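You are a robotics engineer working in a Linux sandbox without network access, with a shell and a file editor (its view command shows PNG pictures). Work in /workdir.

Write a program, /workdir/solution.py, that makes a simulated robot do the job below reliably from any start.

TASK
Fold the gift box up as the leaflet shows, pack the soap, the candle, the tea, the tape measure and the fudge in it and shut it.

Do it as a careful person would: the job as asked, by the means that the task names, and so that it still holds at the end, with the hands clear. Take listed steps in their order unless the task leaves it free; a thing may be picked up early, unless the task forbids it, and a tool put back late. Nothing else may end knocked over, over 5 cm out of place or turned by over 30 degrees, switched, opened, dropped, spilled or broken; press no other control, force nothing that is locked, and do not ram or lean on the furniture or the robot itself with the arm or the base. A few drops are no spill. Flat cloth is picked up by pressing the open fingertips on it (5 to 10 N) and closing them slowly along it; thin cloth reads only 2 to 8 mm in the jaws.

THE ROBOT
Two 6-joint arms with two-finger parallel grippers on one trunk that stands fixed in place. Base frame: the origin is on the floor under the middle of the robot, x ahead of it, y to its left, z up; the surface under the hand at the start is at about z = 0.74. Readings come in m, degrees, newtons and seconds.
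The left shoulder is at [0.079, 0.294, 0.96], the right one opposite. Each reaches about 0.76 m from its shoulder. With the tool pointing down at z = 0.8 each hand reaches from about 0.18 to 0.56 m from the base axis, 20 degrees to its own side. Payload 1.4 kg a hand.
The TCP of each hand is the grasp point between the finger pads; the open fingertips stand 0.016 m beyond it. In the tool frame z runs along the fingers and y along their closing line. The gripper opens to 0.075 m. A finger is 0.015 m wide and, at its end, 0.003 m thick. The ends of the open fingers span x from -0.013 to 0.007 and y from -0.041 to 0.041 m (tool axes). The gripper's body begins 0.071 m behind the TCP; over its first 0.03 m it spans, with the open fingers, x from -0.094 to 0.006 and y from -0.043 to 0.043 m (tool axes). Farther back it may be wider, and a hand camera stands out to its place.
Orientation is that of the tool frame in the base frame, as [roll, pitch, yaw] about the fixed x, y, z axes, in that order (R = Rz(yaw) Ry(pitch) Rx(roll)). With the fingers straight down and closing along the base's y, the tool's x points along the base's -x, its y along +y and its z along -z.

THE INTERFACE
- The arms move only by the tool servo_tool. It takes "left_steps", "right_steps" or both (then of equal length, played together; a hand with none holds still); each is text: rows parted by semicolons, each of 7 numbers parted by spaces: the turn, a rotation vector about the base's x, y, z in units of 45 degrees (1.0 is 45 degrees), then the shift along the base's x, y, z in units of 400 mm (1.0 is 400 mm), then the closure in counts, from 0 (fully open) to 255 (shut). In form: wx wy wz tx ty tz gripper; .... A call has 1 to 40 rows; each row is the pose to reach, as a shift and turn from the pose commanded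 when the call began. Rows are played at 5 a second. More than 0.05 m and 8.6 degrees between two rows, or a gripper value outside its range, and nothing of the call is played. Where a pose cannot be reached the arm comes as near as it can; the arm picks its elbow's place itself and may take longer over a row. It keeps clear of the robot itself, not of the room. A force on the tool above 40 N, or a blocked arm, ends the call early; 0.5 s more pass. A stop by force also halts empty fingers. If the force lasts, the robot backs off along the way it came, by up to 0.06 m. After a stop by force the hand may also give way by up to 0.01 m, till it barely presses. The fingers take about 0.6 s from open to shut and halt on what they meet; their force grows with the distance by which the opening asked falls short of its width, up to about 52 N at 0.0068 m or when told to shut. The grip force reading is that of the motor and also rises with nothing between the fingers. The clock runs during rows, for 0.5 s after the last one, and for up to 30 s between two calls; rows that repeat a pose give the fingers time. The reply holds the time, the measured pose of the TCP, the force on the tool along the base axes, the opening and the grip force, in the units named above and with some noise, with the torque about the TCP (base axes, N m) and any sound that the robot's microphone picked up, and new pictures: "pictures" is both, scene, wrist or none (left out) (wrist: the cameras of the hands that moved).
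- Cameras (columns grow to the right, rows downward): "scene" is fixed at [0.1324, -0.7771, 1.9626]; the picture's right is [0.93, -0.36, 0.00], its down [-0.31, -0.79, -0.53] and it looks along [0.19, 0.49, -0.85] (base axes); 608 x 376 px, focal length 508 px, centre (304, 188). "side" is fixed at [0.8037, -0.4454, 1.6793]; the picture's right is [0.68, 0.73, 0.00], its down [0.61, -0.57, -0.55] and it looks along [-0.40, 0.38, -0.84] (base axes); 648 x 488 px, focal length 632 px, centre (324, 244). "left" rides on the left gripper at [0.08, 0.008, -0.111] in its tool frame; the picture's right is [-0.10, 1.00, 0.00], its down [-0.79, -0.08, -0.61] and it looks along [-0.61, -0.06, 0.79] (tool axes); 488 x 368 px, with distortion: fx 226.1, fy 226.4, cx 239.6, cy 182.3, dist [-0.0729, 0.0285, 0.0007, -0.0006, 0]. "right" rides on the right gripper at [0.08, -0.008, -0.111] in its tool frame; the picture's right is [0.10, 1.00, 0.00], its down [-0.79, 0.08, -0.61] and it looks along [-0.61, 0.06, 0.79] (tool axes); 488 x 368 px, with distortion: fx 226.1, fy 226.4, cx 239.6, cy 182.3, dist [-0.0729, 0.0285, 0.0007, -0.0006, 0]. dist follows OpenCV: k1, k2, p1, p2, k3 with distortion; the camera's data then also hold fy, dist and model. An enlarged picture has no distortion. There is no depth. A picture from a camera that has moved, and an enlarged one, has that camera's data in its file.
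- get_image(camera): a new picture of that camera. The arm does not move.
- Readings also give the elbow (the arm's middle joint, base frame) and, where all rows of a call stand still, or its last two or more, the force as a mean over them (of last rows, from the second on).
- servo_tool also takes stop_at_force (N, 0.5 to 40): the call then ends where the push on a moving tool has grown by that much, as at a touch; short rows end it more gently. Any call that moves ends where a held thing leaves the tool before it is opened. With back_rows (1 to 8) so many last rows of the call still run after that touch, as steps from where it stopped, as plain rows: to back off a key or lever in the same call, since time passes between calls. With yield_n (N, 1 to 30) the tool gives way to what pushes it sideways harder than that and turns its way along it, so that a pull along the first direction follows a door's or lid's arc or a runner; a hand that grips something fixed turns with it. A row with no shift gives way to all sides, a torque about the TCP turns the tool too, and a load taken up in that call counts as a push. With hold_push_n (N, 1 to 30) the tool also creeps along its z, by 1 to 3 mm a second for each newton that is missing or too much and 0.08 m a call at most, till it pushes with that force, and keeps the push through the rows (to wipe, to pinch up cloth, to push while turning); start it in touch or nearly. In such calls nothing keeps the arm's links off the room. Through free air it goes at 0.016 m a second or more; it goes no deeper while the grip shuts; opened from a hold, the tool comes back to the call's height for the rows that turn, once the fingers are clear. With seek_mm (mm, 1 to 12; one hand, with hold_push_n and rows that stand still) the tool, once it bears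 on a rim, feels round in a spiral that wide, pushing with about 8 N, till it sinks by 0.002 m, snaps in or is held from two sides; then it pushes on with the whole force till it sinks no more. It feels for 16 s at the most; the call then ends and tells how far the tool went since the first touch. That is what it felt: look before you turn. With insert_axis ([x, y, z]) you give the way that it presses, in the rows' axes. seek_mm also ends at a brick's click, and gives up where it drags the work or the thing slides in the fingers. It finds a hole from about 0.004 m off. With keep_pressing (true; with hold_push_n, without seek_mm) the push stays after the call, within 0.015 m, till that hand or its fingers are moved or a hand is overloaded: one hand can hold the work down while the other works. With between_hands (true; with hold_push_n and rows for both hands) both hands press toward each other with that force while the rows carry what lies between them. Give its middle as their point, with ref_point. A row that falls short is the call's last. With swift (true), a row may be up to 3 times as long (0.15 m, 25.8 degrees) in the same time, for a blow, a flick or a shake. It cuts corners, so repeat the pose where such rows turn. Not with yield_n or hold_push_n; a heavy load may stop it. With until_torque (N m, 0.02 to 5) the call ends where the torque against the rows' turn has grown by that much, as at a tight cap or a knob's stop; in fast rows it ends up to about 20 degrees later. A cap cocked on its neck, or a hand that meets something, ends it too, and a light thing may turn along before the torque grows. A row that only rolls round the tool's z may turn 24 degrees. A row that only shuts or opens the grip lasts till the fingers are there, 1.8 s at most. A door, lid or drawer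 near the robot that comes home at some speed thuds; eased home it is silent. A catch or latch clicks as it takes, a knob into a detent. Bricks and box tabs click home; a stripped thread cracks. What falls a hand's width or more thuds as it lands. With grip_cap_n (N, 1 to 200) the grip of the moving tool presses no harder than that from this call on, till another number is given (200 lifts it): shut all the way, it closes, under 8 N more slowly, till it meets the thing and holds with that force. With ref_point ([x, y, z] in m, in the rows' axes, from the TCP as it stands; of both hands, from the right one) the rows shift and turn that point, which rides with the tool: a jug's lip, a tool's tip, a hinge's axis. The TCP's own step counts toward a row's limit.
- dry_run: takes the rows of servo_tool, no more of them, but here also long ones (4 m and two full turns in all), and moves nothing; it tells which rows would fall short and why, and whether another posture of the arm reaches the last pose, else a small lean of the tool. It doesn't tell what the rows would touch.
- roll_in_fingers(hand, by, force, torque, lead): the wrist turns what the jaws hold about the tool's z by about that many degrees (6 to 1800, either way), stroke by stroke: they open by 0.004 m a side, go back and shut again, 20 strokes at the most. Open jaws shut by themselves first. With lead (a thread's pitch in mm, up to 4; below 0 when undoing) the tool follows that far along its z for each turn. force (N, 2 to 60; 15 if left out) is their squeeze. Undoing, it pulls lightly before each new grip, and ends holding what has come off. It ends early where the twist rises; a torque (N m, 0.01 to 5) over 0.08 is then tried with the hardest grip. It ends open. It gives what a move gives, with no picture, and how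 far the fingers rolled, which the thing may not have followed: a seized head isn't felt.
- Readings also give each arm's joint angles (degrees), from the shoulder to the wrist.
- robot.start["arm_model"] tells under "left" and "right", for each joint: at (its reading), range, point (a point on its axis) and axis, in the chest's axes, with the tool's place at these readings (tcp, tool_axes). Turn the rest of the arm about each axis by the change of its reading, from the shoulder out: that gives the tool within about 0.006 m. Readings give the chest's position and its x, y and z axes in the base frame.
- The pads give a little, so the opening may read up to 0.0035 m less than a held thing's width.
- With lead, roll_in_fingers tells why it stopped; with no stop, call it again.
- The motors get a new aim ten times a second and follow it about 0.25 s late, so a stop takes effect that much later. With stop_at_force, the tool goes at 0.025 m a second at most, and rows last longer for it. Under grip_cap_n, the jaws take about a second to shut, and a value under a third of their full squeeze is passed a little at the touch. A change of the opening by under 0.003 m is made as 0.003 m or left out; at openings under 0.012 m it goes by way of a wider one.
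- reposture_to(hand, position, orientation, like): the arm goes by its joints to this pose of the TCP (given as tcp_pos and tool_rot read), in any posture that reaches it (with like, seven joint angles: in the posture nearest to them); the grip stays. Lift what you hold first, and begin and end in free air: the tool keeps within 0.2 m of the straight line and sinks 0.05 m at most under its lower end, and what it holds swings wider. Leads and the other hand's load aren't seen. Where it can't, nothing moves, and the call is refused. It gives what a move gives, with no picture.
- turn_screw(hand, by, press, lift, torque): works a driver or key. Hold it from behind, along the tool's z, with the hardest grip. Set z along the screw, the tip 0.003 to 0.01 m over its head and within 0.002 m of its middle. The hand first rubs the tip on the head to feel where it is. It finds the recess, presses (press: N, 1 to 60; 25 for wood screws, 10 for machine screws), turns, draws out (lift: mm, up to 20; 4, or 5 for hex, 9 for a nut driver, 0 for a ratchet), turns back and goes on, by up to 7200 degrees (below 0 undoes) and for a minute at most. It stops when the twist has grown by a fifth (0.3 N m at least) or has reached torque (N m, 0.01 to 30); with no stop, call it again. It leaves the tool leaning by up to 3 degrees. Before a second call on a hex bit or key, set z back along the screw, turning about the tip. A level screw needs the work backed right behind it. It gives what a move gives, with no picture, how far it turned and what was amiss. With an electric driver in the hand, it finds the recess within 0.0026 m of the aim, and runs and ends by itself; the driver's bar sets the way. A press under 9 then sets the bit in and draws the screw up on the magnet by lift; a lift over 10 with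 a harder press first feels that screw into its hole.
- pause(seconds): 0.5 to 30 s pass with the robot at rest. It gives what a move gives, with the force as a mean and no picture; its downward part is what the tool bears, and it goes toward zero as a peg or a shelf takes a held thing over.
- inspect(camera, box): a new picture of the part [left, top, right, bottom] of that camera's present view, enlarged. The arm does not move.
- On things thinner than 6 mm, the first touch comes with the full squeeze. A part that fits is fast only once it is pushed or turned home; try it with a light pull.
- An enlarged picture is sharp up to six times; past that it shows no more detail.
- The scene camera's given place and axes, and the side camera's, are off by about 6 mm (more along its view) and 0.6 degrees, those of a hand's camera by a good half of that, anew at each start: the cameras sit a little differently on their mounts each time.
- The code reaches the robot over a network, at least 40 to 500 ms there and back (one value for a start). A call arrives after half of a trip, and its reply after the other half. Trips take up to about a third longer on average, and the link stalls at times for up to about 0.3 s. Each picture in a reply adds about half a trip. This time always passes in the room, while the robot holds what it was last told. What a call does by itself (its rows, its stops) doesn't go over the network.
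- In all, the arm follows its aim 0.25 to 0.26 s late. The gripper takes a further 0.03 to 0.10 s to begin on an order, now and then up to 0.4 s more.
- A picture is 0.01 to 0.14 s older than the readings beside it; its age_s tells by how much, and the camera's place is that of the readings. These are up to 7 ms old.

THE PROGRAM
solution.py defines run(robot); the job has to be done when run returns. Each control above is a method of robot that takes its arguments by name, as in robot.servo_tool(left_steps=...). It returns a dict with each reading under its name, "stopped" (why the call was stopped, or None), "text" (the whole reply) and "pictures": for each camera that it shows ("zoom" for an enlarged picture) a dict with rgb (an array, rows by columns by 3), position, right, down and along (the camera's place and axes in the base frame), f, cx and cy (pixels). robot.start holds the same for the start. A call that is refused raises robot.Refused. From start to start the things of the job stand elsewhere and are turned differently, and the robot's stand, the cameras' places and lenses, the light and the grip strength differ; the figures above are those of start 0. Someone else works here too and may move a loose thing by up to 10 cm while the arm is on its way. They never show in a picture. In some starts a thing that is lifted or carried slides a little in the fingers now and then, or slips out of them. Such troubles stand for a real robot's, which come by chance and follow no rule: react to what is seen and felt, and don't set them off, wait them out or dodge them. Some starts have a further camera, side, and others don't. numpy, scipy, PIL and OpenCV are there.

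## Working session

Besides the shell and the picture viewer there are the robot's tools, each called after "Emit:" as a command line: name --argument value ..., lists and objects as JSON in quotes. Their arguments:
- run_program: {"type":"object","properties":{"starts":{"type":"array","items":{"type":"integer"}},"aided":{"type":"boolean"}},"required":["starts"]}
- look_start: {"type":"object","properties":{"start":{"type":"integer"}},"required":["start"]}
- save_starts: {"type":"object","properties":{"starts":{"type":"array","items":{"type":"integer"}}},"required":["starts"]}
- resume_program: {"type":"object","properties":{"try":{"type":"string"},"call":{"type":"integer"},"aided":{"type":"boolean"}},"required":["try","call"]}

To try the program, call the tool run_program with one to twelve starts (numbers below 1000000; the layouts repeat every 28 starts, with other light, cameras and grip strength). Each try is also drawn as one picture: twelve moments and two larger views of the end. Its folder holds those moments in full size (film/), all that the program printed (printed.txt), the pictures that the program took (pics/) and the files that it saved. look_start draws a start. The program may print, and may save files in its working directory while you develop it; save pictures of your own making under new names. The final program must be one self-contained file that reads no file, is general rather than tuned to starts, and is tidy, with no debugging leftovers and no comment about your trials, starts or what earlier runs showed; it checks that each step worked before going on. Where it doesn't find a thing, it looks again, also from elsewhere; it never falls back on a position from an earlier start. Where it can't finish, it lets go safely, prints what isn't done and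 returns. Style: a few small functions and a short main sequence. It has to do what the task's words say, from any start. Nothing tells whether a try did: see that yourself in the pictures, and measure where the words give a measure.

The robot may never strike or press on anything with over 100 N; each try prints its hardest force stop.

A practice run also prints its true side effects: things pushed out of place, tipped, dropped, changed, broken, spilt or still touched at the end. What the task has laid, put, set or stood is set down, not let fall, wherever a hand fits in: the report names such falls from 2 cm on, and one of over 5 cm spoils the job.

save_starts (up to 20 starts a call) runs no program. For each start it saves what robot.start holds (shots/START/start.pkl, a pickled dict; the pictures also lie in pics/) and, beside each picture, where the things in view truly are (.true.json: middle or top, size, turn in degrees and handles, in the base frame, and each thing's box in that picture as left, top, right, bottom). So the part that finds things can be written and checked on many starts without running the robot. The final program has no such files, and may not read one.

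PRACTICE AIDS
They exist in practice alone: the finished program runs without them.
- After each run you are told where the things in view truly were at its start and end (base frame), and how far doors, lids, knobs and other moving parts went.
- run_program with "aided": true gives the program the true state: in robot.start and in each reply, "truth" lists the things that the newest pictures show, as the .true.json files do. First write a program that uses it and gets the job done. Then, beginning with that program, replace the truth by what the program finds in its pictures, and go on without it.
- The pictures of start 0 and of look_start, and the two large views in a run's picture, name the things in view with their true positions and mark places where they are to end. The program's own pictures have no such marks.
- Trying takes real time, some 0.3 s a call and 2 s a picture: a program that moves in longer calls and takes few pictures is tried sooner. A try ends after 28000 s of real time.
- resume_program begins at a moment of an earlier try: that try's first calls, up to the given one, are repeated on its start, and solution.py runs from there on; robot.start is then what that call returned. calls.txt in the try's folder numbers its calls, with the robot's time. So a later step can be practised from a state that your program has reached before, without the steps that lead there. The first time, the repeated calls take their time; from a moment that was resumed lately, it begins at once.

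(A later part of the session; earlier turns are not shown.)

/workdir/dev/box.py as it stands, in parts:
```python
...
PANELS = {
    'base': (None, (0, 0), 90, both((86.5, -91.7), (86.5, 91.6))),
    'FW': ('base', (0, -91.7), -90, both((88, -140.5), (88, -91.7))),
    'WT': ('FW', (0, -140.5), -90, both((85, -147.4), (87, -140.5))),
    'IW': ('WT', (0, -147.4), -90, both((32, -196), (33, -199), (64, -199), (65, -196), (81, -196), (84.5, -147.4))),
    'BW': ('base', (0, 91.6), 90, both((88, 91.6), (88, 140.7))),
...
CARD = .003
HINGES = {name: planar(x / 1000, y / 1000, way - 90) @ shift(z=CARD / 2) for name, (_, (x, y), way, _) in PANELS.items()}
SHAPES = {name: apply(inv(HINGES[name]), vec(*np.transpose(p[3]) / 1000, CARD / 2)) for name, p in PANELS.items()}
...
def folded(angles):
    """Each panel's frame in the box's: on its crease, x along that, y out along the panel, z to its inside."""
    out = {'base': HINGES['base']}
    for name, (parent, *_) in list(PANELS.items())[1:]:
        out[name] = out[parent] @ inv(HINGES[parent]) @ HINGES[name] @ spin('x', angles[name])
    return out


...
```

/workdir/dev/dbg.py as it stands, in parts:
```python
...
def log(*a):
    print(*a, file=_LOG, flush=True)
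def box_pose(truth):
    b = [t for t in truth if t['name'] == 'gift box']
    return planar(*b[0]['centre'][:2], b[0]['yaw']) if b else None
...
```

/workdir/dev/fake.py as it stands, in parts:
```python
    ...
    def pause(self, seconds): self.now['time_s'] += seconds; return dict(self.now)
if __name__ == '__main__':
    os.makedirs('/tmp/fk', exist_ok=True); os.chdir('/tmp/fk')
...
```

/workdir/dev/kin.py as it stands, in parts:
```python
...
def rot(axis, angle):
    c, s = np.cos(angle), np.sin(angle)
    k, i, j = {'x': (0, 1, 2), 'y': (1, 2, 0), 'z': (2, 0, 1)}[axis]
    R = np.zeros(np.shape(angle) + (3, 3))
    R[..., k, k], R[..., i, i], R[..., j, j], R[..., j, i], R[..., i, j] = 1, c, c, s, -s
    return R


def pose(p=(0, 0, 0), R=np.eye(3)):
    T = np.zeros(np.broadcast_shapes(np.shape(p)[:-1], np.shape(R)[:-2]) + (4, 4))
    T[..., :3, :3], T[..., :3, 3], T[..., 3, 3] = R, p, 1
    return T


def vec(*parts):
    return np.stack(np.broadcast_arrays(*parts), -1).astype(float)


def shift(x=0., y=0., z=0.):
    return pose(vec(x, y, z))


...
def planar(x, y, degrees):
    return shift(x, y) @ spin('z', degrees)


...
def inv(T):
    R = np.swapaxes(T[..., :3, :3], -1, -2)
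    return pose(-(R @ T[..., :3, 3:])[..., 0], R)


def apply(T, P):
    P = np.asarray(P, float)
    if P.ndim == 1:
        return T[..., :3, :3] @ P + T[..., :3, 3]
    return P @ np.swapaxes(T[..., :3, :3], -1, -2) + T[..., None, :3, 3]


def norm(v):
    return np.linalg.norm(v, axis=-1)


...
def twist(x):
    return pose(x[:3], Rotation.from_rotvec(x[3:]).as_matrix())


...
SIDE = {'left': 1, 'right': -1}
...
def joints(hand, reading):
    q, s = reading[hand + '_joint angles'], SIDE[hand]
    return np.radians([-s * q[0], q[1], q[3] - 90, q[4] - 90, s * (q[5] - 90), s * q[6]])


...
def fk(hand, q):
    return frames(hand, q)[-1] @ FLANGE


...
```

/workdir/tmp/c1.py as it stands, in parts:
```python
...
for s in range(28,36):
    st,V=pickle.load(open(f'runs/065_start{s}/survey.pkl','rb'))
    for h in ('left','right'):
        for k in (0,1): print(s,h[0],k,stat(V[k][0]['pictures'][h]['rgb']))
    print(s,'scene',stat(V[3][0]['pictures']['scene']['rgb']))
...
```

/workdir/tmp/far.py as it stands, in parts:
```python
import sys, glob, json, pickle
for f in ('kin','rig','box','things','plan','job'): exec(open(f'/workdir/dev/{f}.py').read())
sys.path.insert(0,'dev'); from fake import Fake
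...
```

View /workdir/tmp/m.png

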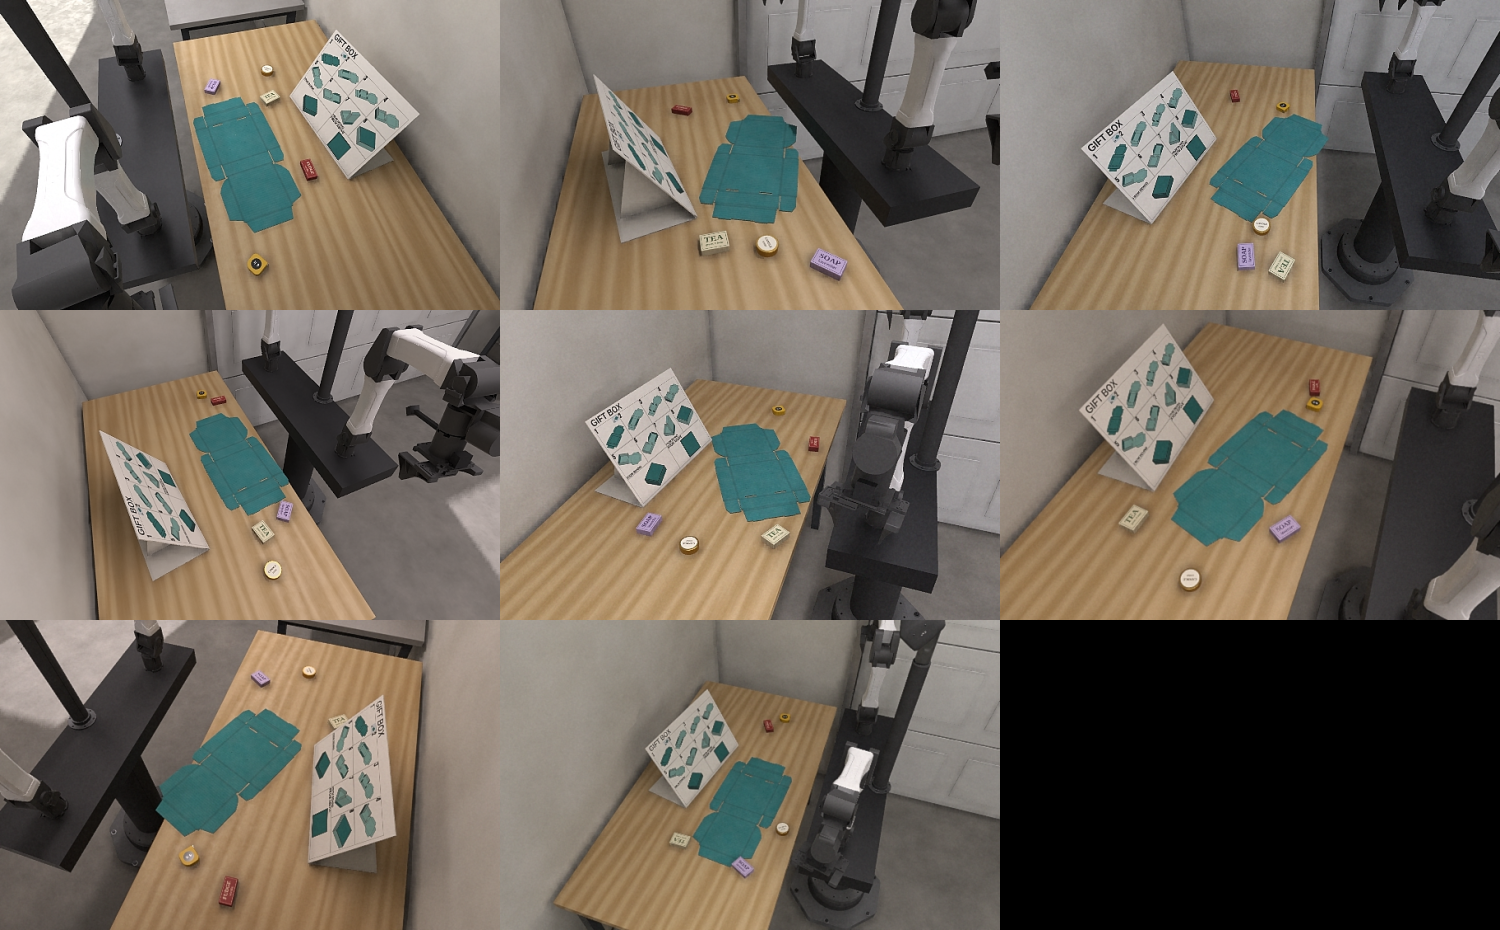

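```bash
cd /workdir; python3 - <<'E'
s=open('dev/kin.py').read()
s=s.replace("""    return pose(x[:3], Rotation.from_rotvec(x[3:]).as_matrix())""","""    return pose(x[..., :3], Rotation.from_rotvec(x[..., 3:]).as_matrix())""")
open('dev/kin.py','w').write(s)
E
cat > dev/view.py <<'E'


# ---------------------------------------------------------------- pictures


def white_balance(rgb):
    """Gains that make the table's wood come out grey."""
    smooth = cv2.blur(rgb.astype(np.float32), (7, 7)) + 1
    ratio = (smooth / smooth[..., 1:2]).reshape(-1, 3)
    wood = (ratio[:, 2] < .82 * np.percentile(ratio[:, 2], 85)) & (smooth[..., 1].ravel() > 50)
    return 1 / np.median(ratio[wood], 0)


def ramp(value, low, high):
    return np.clip((value - low) / (high - low), 0, 1)


def camera_pose(picture):
    return pose(picture['position'], Rotation.from_matrix(np.transpose([picture[k] for k in ('right', 'down', 'along')])).as_matrix())


class View:
    """A picture with its colours sorted: how teal, how wood-coloured and how bright each pixel is."""

    def __init__(self, camera, picture, gains, q=None):
        self.camera, self.q, self.given = camera, q, camera_pose(picture)
        self.lens = np.array([[picture['f'], 0, picture['cx']], [0, picture.get('fy', picture['f']), picture['cy']], [0, 0, 1]])
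        self.dist = np.array(picture.get('dist', np.zeros(5)), float)
        self.rgb = cv2.GaussianBlur(picture['rgb'].astype(np.float32) * gains, (0, 0), .7) + 2
        r, g, b = cv2.split(self.rgb)
        self.maps = cv2.merge([g - r, 1.38 * g - b, g])
        self.teal = ramp((g - r) / (g + 10), .25, .4)
        self.warm = ramp((1.38 * g - b) / (g + 20), .08, .2)

    def project(self, C, P):
        x, y, z = np.moveaxis(apply(inv(C), P), -1, 0)
        x, y = (np.where(z > .02, v / np.maximum(z, .02), 9).clip(-9, 9) for v in (x, y))
        k1, k2, p1, p2, _ = self.dist
        r = np.minimum(x * x + y * y, 2.5)
        k = 1 + r * (k1 + r * k2)
        return vec(x * k + 2 * p1 * x * y + p2 * (r + 2 * x * x), y * k + 2 * p2 * x * y + p1 * (r + 2 * y * y)) * self.lens.diagonal()[:2] + self.lens[:2, 2]

    def rays(self, C, uv):
        xy = cv2.undistortPoints(np.float64(uv).reshape(-1, 1, 2), self.lens, self.dist)[:, 0]
        return np.c_[xy, np.ones(len(xy))] @ C[:3, :3].T


def sample(image, uv):
    """The image's values at these pixel positions; 0 outside it."""
    flat = np.zeros((-(-uv[..., 0].size // 1024), 1024, 2), np.float32)
    flat.reshape(-1, 2)[:uv[..., 0].size] = uv.reshape(-1, 2)
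    values = cv2.remap(image, flat, None, cv2.INTER_LINEAR)
    return values.reshape((-1,) + image.shape[2:])[:uv[..., 0].size].reshape(uv.shape[:-1] + image.shape[2:])
E
cat > dev/sight.py <<'E'


# ---------------------------------------------------------------- fitting the box, and the robot's own errors, to pictures

NAMES = list(PANELS)
STAND, SCENE, BOX, ANGLES, WOBBLE = slice(0, 3), slice(27, 33), slice(33, 36), slice(36, 36 + len(NAMES)), slice(-6, None)
OFFSET = {'left': slice(3, 9), 'right': slice(15, 21)}
MOUNT = {'left': slice(9, 15), 'right': slice(21, 27)}
SPREAD = np.r_[.015, .02, .02, ([.02, .02, .02, .04, .04, .04] + [.004] * 3 + [.007] * 3) * 2, [.015] * 3, [.015] * 3,
               .02, .02, 3, [.01] * len(NAMES), [.002] * 6]


def blank_map():
    """Which panel covers each half millimetre of the flat blank, counted from 1."""
    image = np.zeros((1400, 700), np.uint8)
    for k, name in enumerate(NAMES):
        cv2.fillPoly(image, [np.int32(np.round((np.array(PANELS[name][3]) + (175, 250)) * 2))], k + 1)
    return image


BLANK = blank_map()


def panel_at(P):
    i, j = (np.clip(np.round((P[..., k] + low) * 2000), 0, size - 1).astype(int) for k, low, size in ((1, .25, 1400), (0, .175, 700)))
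    return BLANK[i, j].astype(int) - 1


def edge_marks(step=.005):
    """Points on the panels' edges: panel, place and direction in its frame, and whether the card is cut there."""
    marks = []
    for k, name in enumerate(NAMES):
        for a, b in zip(SHAPES[name], np.roll(SHAPES[name], -1, 0)):
            n, along = int(norm(b - a) / step), (b - a) / norm(b - a)
            for p in a + np.outer((np.arange(n) + .5) / max(n, 1), b - a):
                marks.append((k, p, along, panel_at(apply(HINGES[name], p + .001 * np.cross(along, (0, 0, 1)))) < 0))
    return [np.array(part) for part in zip(*marks)]


MARK_PANEL, MARK_PLACE, MARK_ALONG, MARK_CUT = edge_marks()


def family(name):
    return [name] + [child for other in NAMES if PANELS[other][0] == name for child in family(other)]


def stand_pose(x):
    return shift(.3, 0, x[..., 0]) @ pose(R=rot('x', x[..., 1]) @ rot('y', x[..., 2])) @ shift(-.3, 0, -.74)


def panel_poses(x):
    angles = dict(zip(NAMES, np.moveaxis(x[..., ANGLES], -1, 0)))
    frames = folded({**angles, 'WT': angles['IW']})
    return planar(*np.moveaxis(x[..., BOX], -1, 0))[..., None, :, :] @ np.stack(np.broadcast_arrays(*frames.values()), -3)


class Sight:
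    """A Kalman filter on the errors of the arms and cameras, the box's place and the angles of its creases."""

    def __init__(self, start):
        self.x, self.P = np.zeros(len(SPREAD)), np.diag(SPREAD ** 2)
        self.mounts = {hand: inv(fk(hand, joints(hand, start))) @ camera_pose(start['pictures'][hand]) for hand in SIDE}

    def camera(self, view, x=None):
        x = self.x if x is None else x
        if view.camera == 'scene':
            at = pose(view.given[:3, 3] - (0, 0, .74))
            return at @ twist(x[..., SCENE] + x[..., WOBBLE] * (1, 1, 1, .3, .3, .3)) @ pose(R=view.given[:3, :3])
        q = view.q + x[..., OFFSET[view.camera]] + x[..., WOBBLE]
        return stand_pose(x) @ fk(view.camera, q) @ self.mounts[view.camera] @ twist(x[..., MOUNT[view.camera]])

    def edges(self, view, x, marks, face=None):
        """Where the marks show on the faces that look at the camera, the outward direction there, and which faces those are."""
        C, F = self.camera(view, x), panel_poses(x)
        if face is None:
            face = np.sign(((C[..., None, :3, 3] - F[..., :3, 3]) * F[..., :3, 2]).sum(-1))[..., MARK_PANEL[marks]]
        F = F[..., MARK_PANEL[marks], :3, :]
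        P, along = F[..., 3] + face[..., None] * CARD / 2 * F[..., 2], 0
        for k in (0, 1):
            P, along = P + F[..., k] * MARK_PLACE[marks, k, None], along + F[..., k] * MARK_ALONG[marks, k, None]
        uv = view.project(C, P)
        way = view.project(C, P + .001 * along) - uv
        return uv, way[..., ::-1] * (-1, 1) * (face / (norm(way) + 1e-9))[..., None], face

    def first_hit(self, view, x, uv):
        """The panel that is seen at each pixel, or -1."""
        C, F = self.camera(view, x), panel_poses(x)
        eye, rays = apply(inv(F), C[:3, 3])[:, None], view.rays(C, uv) @ F[:, :3, :3]
        depth = (np.sign(eye[..., 2]) * CARD / 2 - eye[..., 2]) / (rays[..., 2] + 1e-12)
        hits = panel_at(apply(np.array(list(HINGES.values())), eye + depth[..., None] * rays)) == np.arange(len(F))[:, None]
        return np.where((hits & (depth > 0)).any(0), np.where(hits & (depth > 0), depth, 9).argmin(0), -1)

    def in_view(self, view, x, without=()):
        """The marks where teal should be seen to end, and whether the table or only the card's cut edge lies beyond."""
        marks = np.flatnonzero(~np.isin(MARK_PANEL, [NAMES.index(name) for name in without]))
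        uv, out, face = self.edges(view, x, marks)
        cut = ((self.edges(view, x, marks, -face)[0] - uv) * out).sum(-1) * MARK_CUT[marks]
        free = self.first_hit(view, x, uv + 3 * out) < 0
        keep = (self.first_hit(view, x, uv - 1.5 * out) == MARK_PANEL[marks]) & (free | (cut > 1.2))
        keep &= ((uv > 4) & (uv < np.array(view.teal.shape[::-1]) - 5)).all(-1)
        return marks[keep], free[keep]

    def refine(self, view, without=()):
        """Move the estimate till the marks lie on the picture's edges. Gives the new state, and which marks fit and which are belied."""
        x, P, steps = self.x, self.P, np.sqrt(self.P.diagonal()) * 1e-3
        for shrink in (1, .7, .5, .3, .2, .1, .05, 0):
            marks, free = self.in_view(view, x, without)
            uv, out, face = self.edges(view, x, marks)
            H = ((self.edges(view, x + np.diag(steps), marks, face)[0] - uv) * out).sum(-1).T / steps
            reach = np.minimum(2 * np.sqrt((H @ self.P * H).sum(1)), 40) * shrink + 1.5
            miss, found = edge_near(view, uv, out, reach)
            weight, step = found / (.6 + reach / 3) ** 2, 0 * x
            for _ in range(4):
                w = weight / (1 + ((miss - H @ step) / (.4 + reach / 4)) ** 2) / 4
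                P = np.linalg.inv(np.linalg.inv(self.P) + H.T * w @ H)
                step = self.x - x + P @ (H.T @ (w * (miss + H @ (x - self.x))))
            x = x + step
        fits = found & (abs(miss - H @ step) < 1.3)
        belied = (sample(view.warm, uv - 3 * out) > .7) | (free & (sample(view.teal, uv + 3 * out) > .7))
        return x, P, marks[fits], marks[belied & ~fits]


def edge_near(view, uv, out, reach):
    """How far outward of each point teal gives way to wood or a cut edge, and whether it does within reach."""
    s = np.arange(-np.ceil(1.5 * reach.max(initial=1)) - 5, np.ceil(1.5 * reach.max(initial=1)) + 5.1, .5)
    teal, yellow, green = np.moveaxis(sample(view.maps, uv[:, None] + s[:, None] * out[:, None]), -1, 0)

    def at(values, d):
        return values[:, 10 + d:len(s) - 10 + d]
    light = at(green, -4) + 10
    drop = (at(teal, -2) - at(teal, 2)) / light
    real = (at(teal, -4) > .3 * light) & (np.max([at(yellow, d) for d in (2, 4, 6, 9)], 0) > .1 * light) & (at(green, 10) > 0)
    peak = real & (drop > .12) & (drop >= np.roll(drop, 1, 1)) & (drop >= np.roll(drop, -1, 1))
    s = s[10:-10]
    worth = np.where(peak & (abs(s) <= 1.5 * reach[:, None]), np.minimum(drop, .35) * np.exp(-(s / reach[:, None]) ** 2), 0)
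    k, rows = worth.argmax(1).clip(1, len(s) - 2), np.arange(len(uv))
    a, b, c = (drop[rows, k + d] for d in (-1, 0, 1))
    return s[k] + .25 * np.clip((a - c) / np.minimum(a - 2 * b + c, -1e-6), -1, 1), worth.max(1, initial=0) > 0


def search_box(sight, view, spread):
    """The box pose that lays the most of the model's rim on teal, by narrowing down a cloud of guesses."""
    random = np.random.default_rng(0)
    P = apply(inv(planar(*sight.x[BOX])) @ panel_poses(sight.x)[MARK_PANEL], MARK_PLACE[:, None] + .008 * np.cross((0, 0, 1), MARK_ALONG)[:, None])[::5, 0]
    guesses, C = sight.x[BOX] + random.uniform(-1, 1, (20000, 3)) * spread, sight.camera(view)
    for jitter in (.02, .01, .005, .002):
        score = sample(view.teal - view.warm, view.project(C, apply(planar(*guesses.T), P))).mean(-1)
        top = guesses[np.argsort(-score)[:40]]
        guesses = np.repeat(top, 30, 0) + random.normal(size=(1200, 3)) * (jitter, jitter, 250 * jitter)
    return top[0], score.max()
E
cat > tmp/v1.py <<'E'
import pickle, time
for f in ('kin','rig','box','view','sight'): exec(open(f'/workdir/dev/{f}.py').read())
np.set_printoptions(precision=3, suppress=True, linewidth=170)
def draw(sight, view, x, fits=(), bad=(), k=2):
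    im=cv2.resize(np.clip(view.rgb*(1.2,1,.73),0,255).astype(np.uint8),None,fx=k,fy=k,interpolation=cv2.INTER_CUBIC)
    m,_=sight.in_view(view,x); uv=sight.edges(view,x,m)[0]
    for i,p in zip(m,uv): cv2.circle(im,tuple(int(round(v)) for v in ((p+.5)*k-.5)*8),10,(0,255,0) if i in fits else (255,0,0) if i in bad else (255,255,0),-1,cv2.LINE_AA,3)
    return im
if __name__=='__main__':
  ims=[]
  for s in range(28,36):
    st,V=pickle.load(open(f'runs/065_start{s}/survey.pkl','rb'))
    S=Sight(st); t0=time.time()
    p=V[3][0]['pictures']['scene']; sv=View('scene',p,white_balance(p['rgb']))
    S.x[BOX]=(.45,0,0); S.x[BOX],sc=search_box(S,sv,(.3,.4,180))
    tb=[t for t in st['truth'] if t['name']=='gift box'][0]
    print(s,'rough',S.x[BOX],sc,'truth',tb['centre'][:2],tb['yaw'],'%.1fs'%(time.time()-t0))
    views=[sv]+[View(h,V[k][0]['pictures'][h],white_balance(V[1][0]['pictures'][h]['rgb']),V[k][1][h]) for k in (1,0) for h in SIDE]
    for v in views:
        t0=time.time(); x,P,fits,bad=S.refine(v)
        print('   ',v.camera,len(fits),len(bad),x[BOX],'stand',x[STAND],'wob',x[WOBBLE]*1000,'%.2fs'%(time.time()-t0))
        if s==int(sys.argv[1]): ims.append(cv2.resize(draw(S,v,x,fits,bad),(780,588),interpolation=cv2.INTER_AREA))
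        S.x,S.P=x,P; S.x[WOBBLE]=0; S.P[WOBBLE]=0; S.P[:,WOBBLE]=0; S.P[WOBBLE,WOBBLE]=np.diag(SPREAD[WOBBLE]**2)
    print('    ',np.degrees(S.x[OFFSET['left']]),np.degrees(S.x[OFFSET['right']]))
  cv2.imwrite('tmp/m.png',np.vstack([np.hstack(ims[1:3]),np.hstack(ims[3:5])])[...,::-1])
E
sed -i '1s/.*/import pickle, time, sys/' tmp/v1.py; python3 tmp/v1.py 33
```

```text
28 rough [  0.373   0.002 184.907] 0.98707193 truth [0.37, 0.001] -175.0 1.0s
    scene 306 1 [  0.372   0.003 185.139] stand [0. 0. 0.] wob [ 0.008 -0.007 -0.047  0.015  0.005 -0.004] 0.11s
    left 114 0 [  0.369   0.002 185.276] stand [0.    0.002 0.003] wob [-0.009  0.016  0.001 -0.004  0.018 -0.015] 0.07s
    right 156 0 [  0.369   0.003 185.2  ] stand [ 0.002 -0.002 -0.003] wob [ 0.13  -0.115 -0.086 -0.047  0.037  0.076] 0.09s
    left 254 1 [  0.354   0.007 185.393] stand [ 0.005 -0.001 -0.018] wob [ 2.642  0.193 -0.074 -0.433  1.096  2.054] 0.10s
    right 229 0 [  0.359   0.005 185.999] stand [-0.001  0.014 -0.008] wob [-1.799 -0.996 -1.445 -1.486  0.264 -1.828] 0.09s
     [ 0.806 -0.387 -0.011  1.573  0.437  0.259] [ 1.157 -1.627 -0.314 -0.855  0.777  2.068]
29 rough [  0.38    0.091 156.094] 0.9889529 truth [0.38, 0.093] 156.0 0.9s
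    scene 244 0 [  0.381   0.093 156.201] stand [0. 0. 0.] wob [-0.01  -0.019 -0.029 -0.002 -0.018 -0.002] 0.11s
    left 115 0 [  0.382   0.094 156.195] stand [ 0.006  0.008 -0.011] wob [ 0.001 -0.133 -0.13  -0.102  0.033 -0.007] 0.06s
    right 111 0 [  0.38    0.095 156.174] stand [ 0.008  0.011 -0.014] wob [-0.054 -0.057 -0.071 -0.064  0.022 -0.048] 0.08s
    left 188 0 [  0.399   0.092 156.107] stand [ 0.003  0.006 -0.012] wob [-0.876  0.206 -0.007 -0.243 -0.673 -0.191] 0.14s
    right 223 0 [  0.396   0.09  155.552] stand [ 0.002  0.007 -0.014] wob [-0.338  0.143  0.303  0.251 -0.573  0.166] 0.09s
     [-0.108  0.132 -0.704 -4.267 -0.158 -0.843] [-0.625 -0.789 -0.693 -2.216  0.23  -1.289]
30 rough [  0.546   0.097 153.695] 0.9874992 truth [0.548, 0.108] 154.0 1.0s
    scene 259 0 [  0.545   0.099 153.788] stand [0. 0. 0.] wob [ 0.009 -0.022  0.054  0.016  0.002  0.001] 0.09s
    left 227 1 [  0.547   0.107 153.717] stand [ 0.004  0.011 -0.004] wob [-0.069 -0.043 -0.02   0.007 -0.029 -0.002] 0.09s
    right 193 0 [  0.546   0.107 153.675] stand [ 0.004  0.009 -0.007] wob [ 0.097 -0.059 -0.035 -0.055 -0.065  0.082] 0.09s
    left 258 2 [  0.536   0.107 153.661] stand [ 0.002  0.01  -0.022] wob [1.333 0.142 0.229 0.093 0.643 0.92 ] 0.10s
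    right 243 1 [  0.54    0.111 154.486] stand [ 0.003  0.008 -0.017] wob [-0.732  0.063 -0.291 -0.631  0.564 -1.321] 0.12s
     [-0.371 -0.542 -0.07   1.078 -0.159  0.868] [ 0.649  0.285 -0.121 -1.546 -1.045  2.216]
31 rough [  0.408   0.129 185.007] 0.9641275 truth [0.401, 0.141] -175.0 1.1s
    scene 272 0 [  0.404   0.125 185.   ] stand [0. 0. 0.] wob [0.035 0.038 0.131 0.003 0.019 0.004] 0.09s
    left 157 0 [  0.4     0.132 185.099] stand [-0.001  0.012  0.004] wob [-0.139  0.019 -0.005 -0.019  0.006 -0.09 ] 0.07s
    right 136 1 [  0.4     0.136 185.022] stand [ 0.002  0.01  -0.002] wob [ 0.009 -0.106 -0.093 -0.048  0.016  0.052] 0.08s
    left 226 0 [  0.395   0.142 184.642] stand [ 0.003  0.004 -0.009] wob [ 0.161  0.076 -0.219 -0.434  0.29   0.009] 0.10s
    right 278 1 [  0.399   0.147 185.157] stand [ 0.002  0.005 -0.011] wob [1.657 0.245 0.303 0.276 0.807 1.024] 0.10s
     [ 0.278  0.713 -0.022 -0.451  0.568 -3.143] [ 0.477  0.162 -0.191 -1.686  1.356  1.405]
32 rough [   0.423    0.071 -149.653] 0.95477617 truth [0.444, 0.082] -149.0 0.7s
    scene 299 0 [   0.428    0.062 -149.672] stand [0. 0. 0.] wob [-0.048  0.096  0.117 -0.001 -0.038 -0.006] 0.07s
    left 166 0 [   0.438    0.066 -149.531] stand [ 0.002 -0.    -0.018] wob [-0.008 -0.135 -0.078 -0.047 -0.065  0.034] 0.07s
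    right 196 1 [   0.44     0.07  -149.481] stand [-0.001  0.009 -0.022] wob [-0.108 -0.01  -0.008 -0.055 -0.042  0.058] 0.10s
    left 257 0 [   0.449    0.072 -149.593] stand [-0.002  0.007 -0.012] wob [ 0.425 -0.047 -0.151 -0.257 -0.186  0.711] 0.09s
    right 290 2 [   0.449    0.073 -149.609] stand [-0.001  0.002 -0.009] wob [ 0.037  0.463  0.592  0.597  0.243 -0.073] 0.10s
     [ 0.524 -0.656 -0.675 -1.902 -1.559  0.324] [-0.625  0.273 -0.104 -1.915 -0.509  1.112]
33 rough [  0.516  -0.11  -17.127] 0.98742425 truth [0.519, -0.098] -17.0 0.5s
    scene 305 0 [  0.516  -0.107 -17.04 ] stand [0. 0. 0.] wob [ 0.002 -0.023 -0.073  0.009 -0.002 -0.002] 0.10s
    left 203 3 [  0.518  -0.104 -17.044] stand [-0.001  0.002 -0.009] wob [-0.023 -0.079 -0.065 -0.066 -0.012 -0.002] 0.10s
    right 269 0 [  0.519  -0.102 -16.904] stand [ 0.002 -0.004 -0.011] wob [-0.028 -0.058 -0.044 -0.014 -0.057 -0.014] 0.10s
    left 278 3 [  0.519  -0.102 -16.918] stand [ 0.002 -0.004 -0.015] wob [-0.473 -0.073 -0.02   0.012 -0.029 -0.385] 0.11s
    right 277 0 [  0.52   -0.101 -16.974] stand [ 0.002 -0.002 -0.012] wob [-0.047 -0.243  0.148  0.422  0.278 -0.272] 0.09s
     [-0.19  -0.29  -0.312 -1.644  0.188 -0.021] [ 0.247 -0.366 -0.252 -0.29  -1.571 -0.85 ]
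34 rough [  0.483   0.115 155.999] 0.9707071 truth [0.475, 0.12] 156.0 1.0s
    scene 250 0 [  0.48    0.121 156.321] stand [0. 0. 0.] wob [ 0.031 -0.058  0.045  0.02   0.019 -0.005] 0.11s
    left 219 1 [  0.476   0.121 156.467] stand [0.01  0.005 0.008] wob [-0.026  0.031  0.016  0.051 -0.015 -0.019] 0.10s
    right 170 0 [  0.475   0.118 156.57 ] stand [0.007 0.01  0.008] wob [-0.038  0.037  0.024 -0.003  0.043 -0.069] 0.10s
    left 244 0 [  0.462   0.122 156.624] stand [ 0.006  0.009 -0.013] wob [ 0.985  0.251  0.092 -0.228  0.79   0.501] 0.12s
    right 231 0 [  0.461   0.123 156.513] stand [ 0.007  0.006 -0.016] wob [ 0.734  0.421  0.538  0.536 -0.014  0.717] 0.07s
     [ 0.193 -0.095  0.277  2.555 -0.368 -0.524] [-0.054  0.553  0.391  1.074  1.253 -1.667]
35 rough [ 0.462  0.095 -4.639] 0.98045015 truth [0.442, 0.101] -4.0 0.5s
    scene 286 0 [ 0.461  0.097 -4.186] stand [0. 0. 0.] wob [ 0.006 -0.021 -0.005  0.007  0.004 -0.004] 0.10s
    left 200 0 [ 0.457  0.098 -4.101] stand [ 0.003 -0.003 -0.007] wob [-0.066 -0.102 -0.126 -0.123 -0.089 -0.035] 0.09s
    right 115 2 [ 0.456  0.102 -4.118] stand [ 0.005 -0.004 -0.009] wob [-0.102 -0.034 -0.056 -0.04   0.001 -0.021] 0.09s
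    left 202 0 [ 0.456  0.101 -4.088] stand [ 0.004 -0.002 -0.005] wob [0.461 0.052 0.055 0.054 0.034 0.41 ] 0.08s
    right 254 1 [ 0.452  0.099 -5.001] stand [ 0.007 -0.004 -0.01 ] wob [ 0.266  0.617  0.92   0.884 -0.578  0.776] 0.12s
     [-0.313 -0.673 -0.367 -2.802 -2.137 -1.532] [-1.291 -0.461 -0.489  0.375  0.134 -0.179]
```

View /workdir/tmp/m.png

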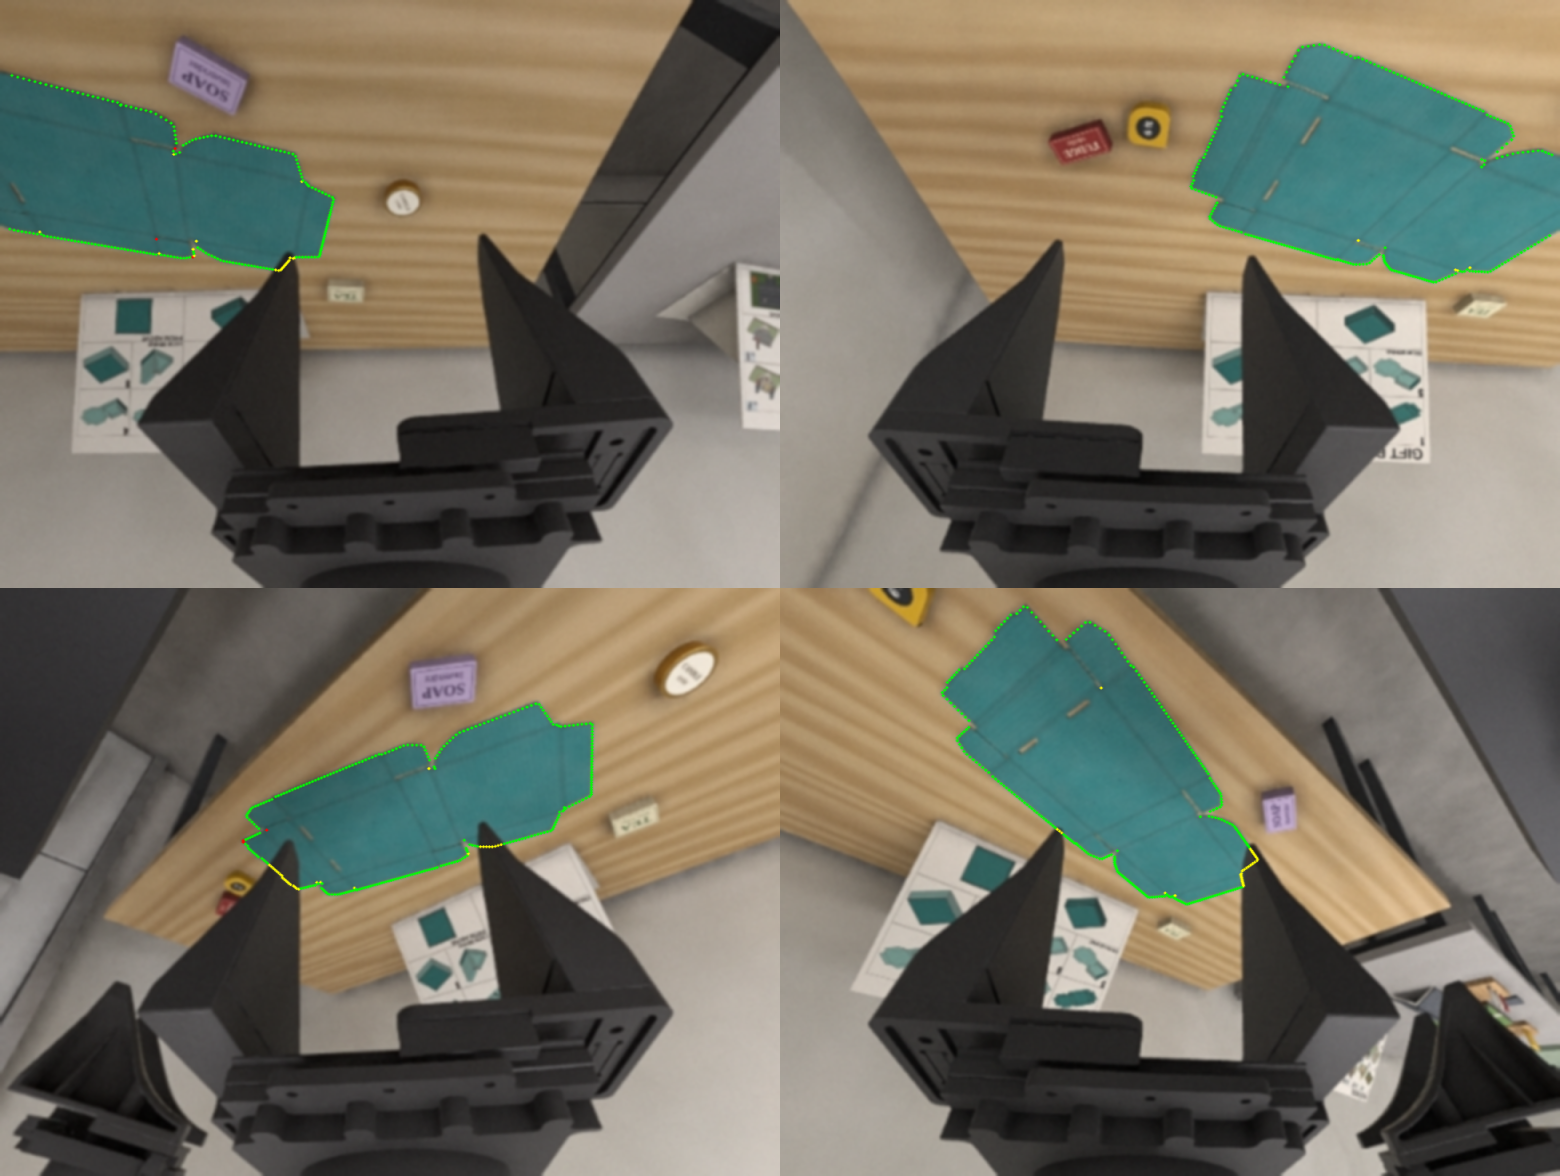

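```bash
cd /workdir; ls runs/028*/pics | head -40; cat > tmp/v2.py <<'E'
import sys; sys.path.insert(0,'tmp')
from v1 import *
rows={}
for s in range(28,36):
    st,V=pickle.load(open(f'runs/065_start{s}/survey.pkl','rb'))
    p=V[3][0]['pictures']['scene']; 
    S=Sight(st); sv=View('scene',p,white_balance(p['rgb']))
    S.x[BOX]=(.45,0,0); S.x[BOX],sc=search_box(S,sv,(.3,.4,180))
    views=[View(h,V[k][0]['pictures'][h],white_balance(V[1][0]['pictures'][h]['rgb']),V[k][1][h]) for k in (1,0,2) for h in SIDE]
    for v in [sv]+views[:4]:
        S.x,S.P,_,_=S.refine(v); S.x[WOBBLE]=0; S.P[WOBBLE]=0; S.P[:,WOBBLE]=0; S.P[WOBBLE,WOBBLE]=np.diag(SPREAD[WOBBLE]**2)
    tb=[t for t in st['truth'] if t['name']=='gift box'][0]; D=planar(*S.x[BOX])@inv(planar(*tb['centre'][:2],tb['yaw']))
    for t in st['truth']:
        if t['name'].startswith('gift'): continue
        T=D@planar(*t['centre'][:2],t['yaw']); bestv=None
        for v in views:
            C=S.camera(v); uv=v.project(C,apply(T,[(0,0,.02)]))[0]
            if 25<uv[0]<460 and 20<uv[1]<150:
                d=norm(C[:3,3]-T[:3,3])
                if bestv is None or d<bestv[0]: bestv=(d,v,C)
        if bestv is None: im=np.zeros((180,180,3))
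        else:
            g=np.linspace(-.05,.05,180); X,Y=np.meshgrid(g,-g)
            im=sample(bestv[1].rgb,bestv[1].project(bestv[2],apply(T,vec(X,Y,.02).reshape(-1,3))).reshape(180,180,2))
            c=im[60:120,50:130].reshape(-1,3); a,b=np.log(c[:,0]/c[:,1]),np.log(c[:,2]/c[:,1])
            print(s,t['name'],'a',np.percentile(a,[10,50,90]),'b',np.percentile(b,[10,50,90]),'G',np.percentile(c[:,1],[10,50,90])/np.median(im[...,1][:15]))
        rows.setdefault(t['name'],[]).append(np.clip(im*(1.2,1,.73),0,255).astype(np.uint8))
cv2.imwrite('tmp/m.png',np.vstack([np.hstack(r+[0*r[0]]*(8-len(r))) for r in rows.values()])[...,::-1])
E
python3 tmp/v2.py | sort -k2,2 -s
```

```text
000_left.json
000_left.png
000_right.json
000_right.png
000_scene.json
000_scene.png
000_side.json
000_side.png
010_right.json
010_right.png
010_scene.json
010_scene.png
022_right.json
022_right.png
022_scene.json
022_scene.png
036_left.json
036_left.png
036_scene.json
036_scene.png
049_left.json
049_left.png
049_scene.json
049_scene.png
062_left.json
062_left.png
062_scene.json
062_scene.png
075_right.json
075_right.png
075_scene.json
075_scene.png
086_right.json
086_right.png
086_scene.json
086_scene.png
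097_right.json
097_right.png
097_scene.json
097_scene.png
28 candle a [-0.135 -0.124 -0.   ] b [-0.019  0.219  0.232] G [0.888 1.428 1.569]
29 candle a [-0.14  -0.133 -0.052] b [0.055 0.239 0.249] G [0.962 1.357 1.423]
30 candle a [-0.137 -0.128 -0.076] b [0.127 0.227 0.239] G [1.361 1.761 1.91 ]
31 candle a [-0.14  -0.13  -0.042] b [0.072 0.231 0.241] G [1.008 1.386 1.511]
32 candle a [-0.142 -0.131 -0.049] b [0.053 0.228 0.243] G [1.05  1.403 1.51 ]
33 candle a [-0.142 -0.131 -0.049] b [0.071 0.231 0.24 ] G [1.08  1.461 1.581]
34 candle a [-0.136 -0.128  0.015] b [-0.06   0.233  0.242] G [0.832 1.385 1.507]
35 candle a [-0.15  -0.14  -0.072] b [0.078 0.226 0.241] G [1.453 1.66  1.774]
28 fudge a [0.204 0.38  0.626] b [0.11  0.222 0.253] G [0.432 0.603 0.799]
29 fudge a [0.178 0.367 0.593] b [0.086 0.209 0.225] G [0.508 0.705 0.933]
30 fudge a [0.302 0.434 0.627] b [0.186 0.21  0.229] G [0.426 0.629 0.81 ]
32 fudge a [0.274 0.472 0.675] b [0.173 0.211 0.236] G [0.422 0.566 0.806]
33 fudge a [0.191 0.37  0.65 ] b [0.087 0.202 0.224] G [0.411 0.608 0.811]
34 fudge a [0.156 0.368 0.595] b [0.024 0.206 0.227] G [0.547 0.762 0.98 ]
35 fudge a [0.213 0.369 0.564] b [0.169 0.206 0.233] G [0.447 0.575 0.79 ]
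30 soap a [-0.055 -0.045 -0.027] b [0.493 0.517 0.548] G [0.878 0.996 1.078]
32 soap a [-0.053 -0.04  -0.022] b [0.474 0.521 0.553] G [0.857 1.002 1.09 ]
33 soap a [-0.059 -0.047 -0.021] b [0.498 0.518 0.56 ] G [0.835 1.026 1.14 ]
34 soap a [-0.06  -0.048 -0.025] b [0.508 0.526 0.556] G [0.78  0.935 1.037]
35 soap a [-0.063 -0.05  -0.028] b [0.5   0.52  0.565] G [0.982 1.215 1.356]
28 tape measure a [-0.192  0.029  0.056] b [-0.857 -0.458  0.311] G [0.321 0.812 1.17 ]
30 tape measure a [-0.165  0.033  0.052] b [-0.738 -0.512  0.275] G [0.445 0.897 1.095]
31 tape measure a [-0.175  0.04   0.07 ] b [-0.905 -0.591  0.299] G [0.339 0.896 1.167]
32 tape measure a [-0.17   0.041  0.064] b [-0.789 -0.556  0.285] G [0.432 0.987 1.203]
33 tape measure a [-0.163  0.045  0.066] b [-0.861 -0.526  0.284] G [0.448 1.001 1.254]
34 tape measure a [-0.173  0.037  0.058] b [-0.775 -0.523  0.29 ] G [0.398 0.986 1.179]
35 tape measure a [-0.173  0.051  0.069] b [-0.848 -0.588  0.275] G [0.48 1.   1.22]
28 tea a [-0.18  -0.139 -0.126] b [0.102 0.133 0.145] G [1.106 1.332 1.428]
29 tea a [-0.195 -0.152 -0.132] b [0.075 0.135 0.155] G [1.046 1.358 1.494]
30 tea a [-0.163 -0.136 -0.121] b [0.116 0.137 0.148] G [1.149 1.346 1.42 ]
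31 tea a [-0.165 -0.134 -0.123] b [0.111 0.136 0.144] G [1.155 1.375 1.443]
33 tea a [-0.155 -0.139 -0.127] b [0.107 0.132 0.143] G [1.266 1.443 1.502]
34 tea a [-0.168 -0.14  -0.127] b [0.103 0.132 0.145] G [1.181 1.348 1.429]
35 tea a [-0.175 -0.143 -0.127] b [0.107 0.134 0.15 ] G [1.134 1.312 1.384]
```

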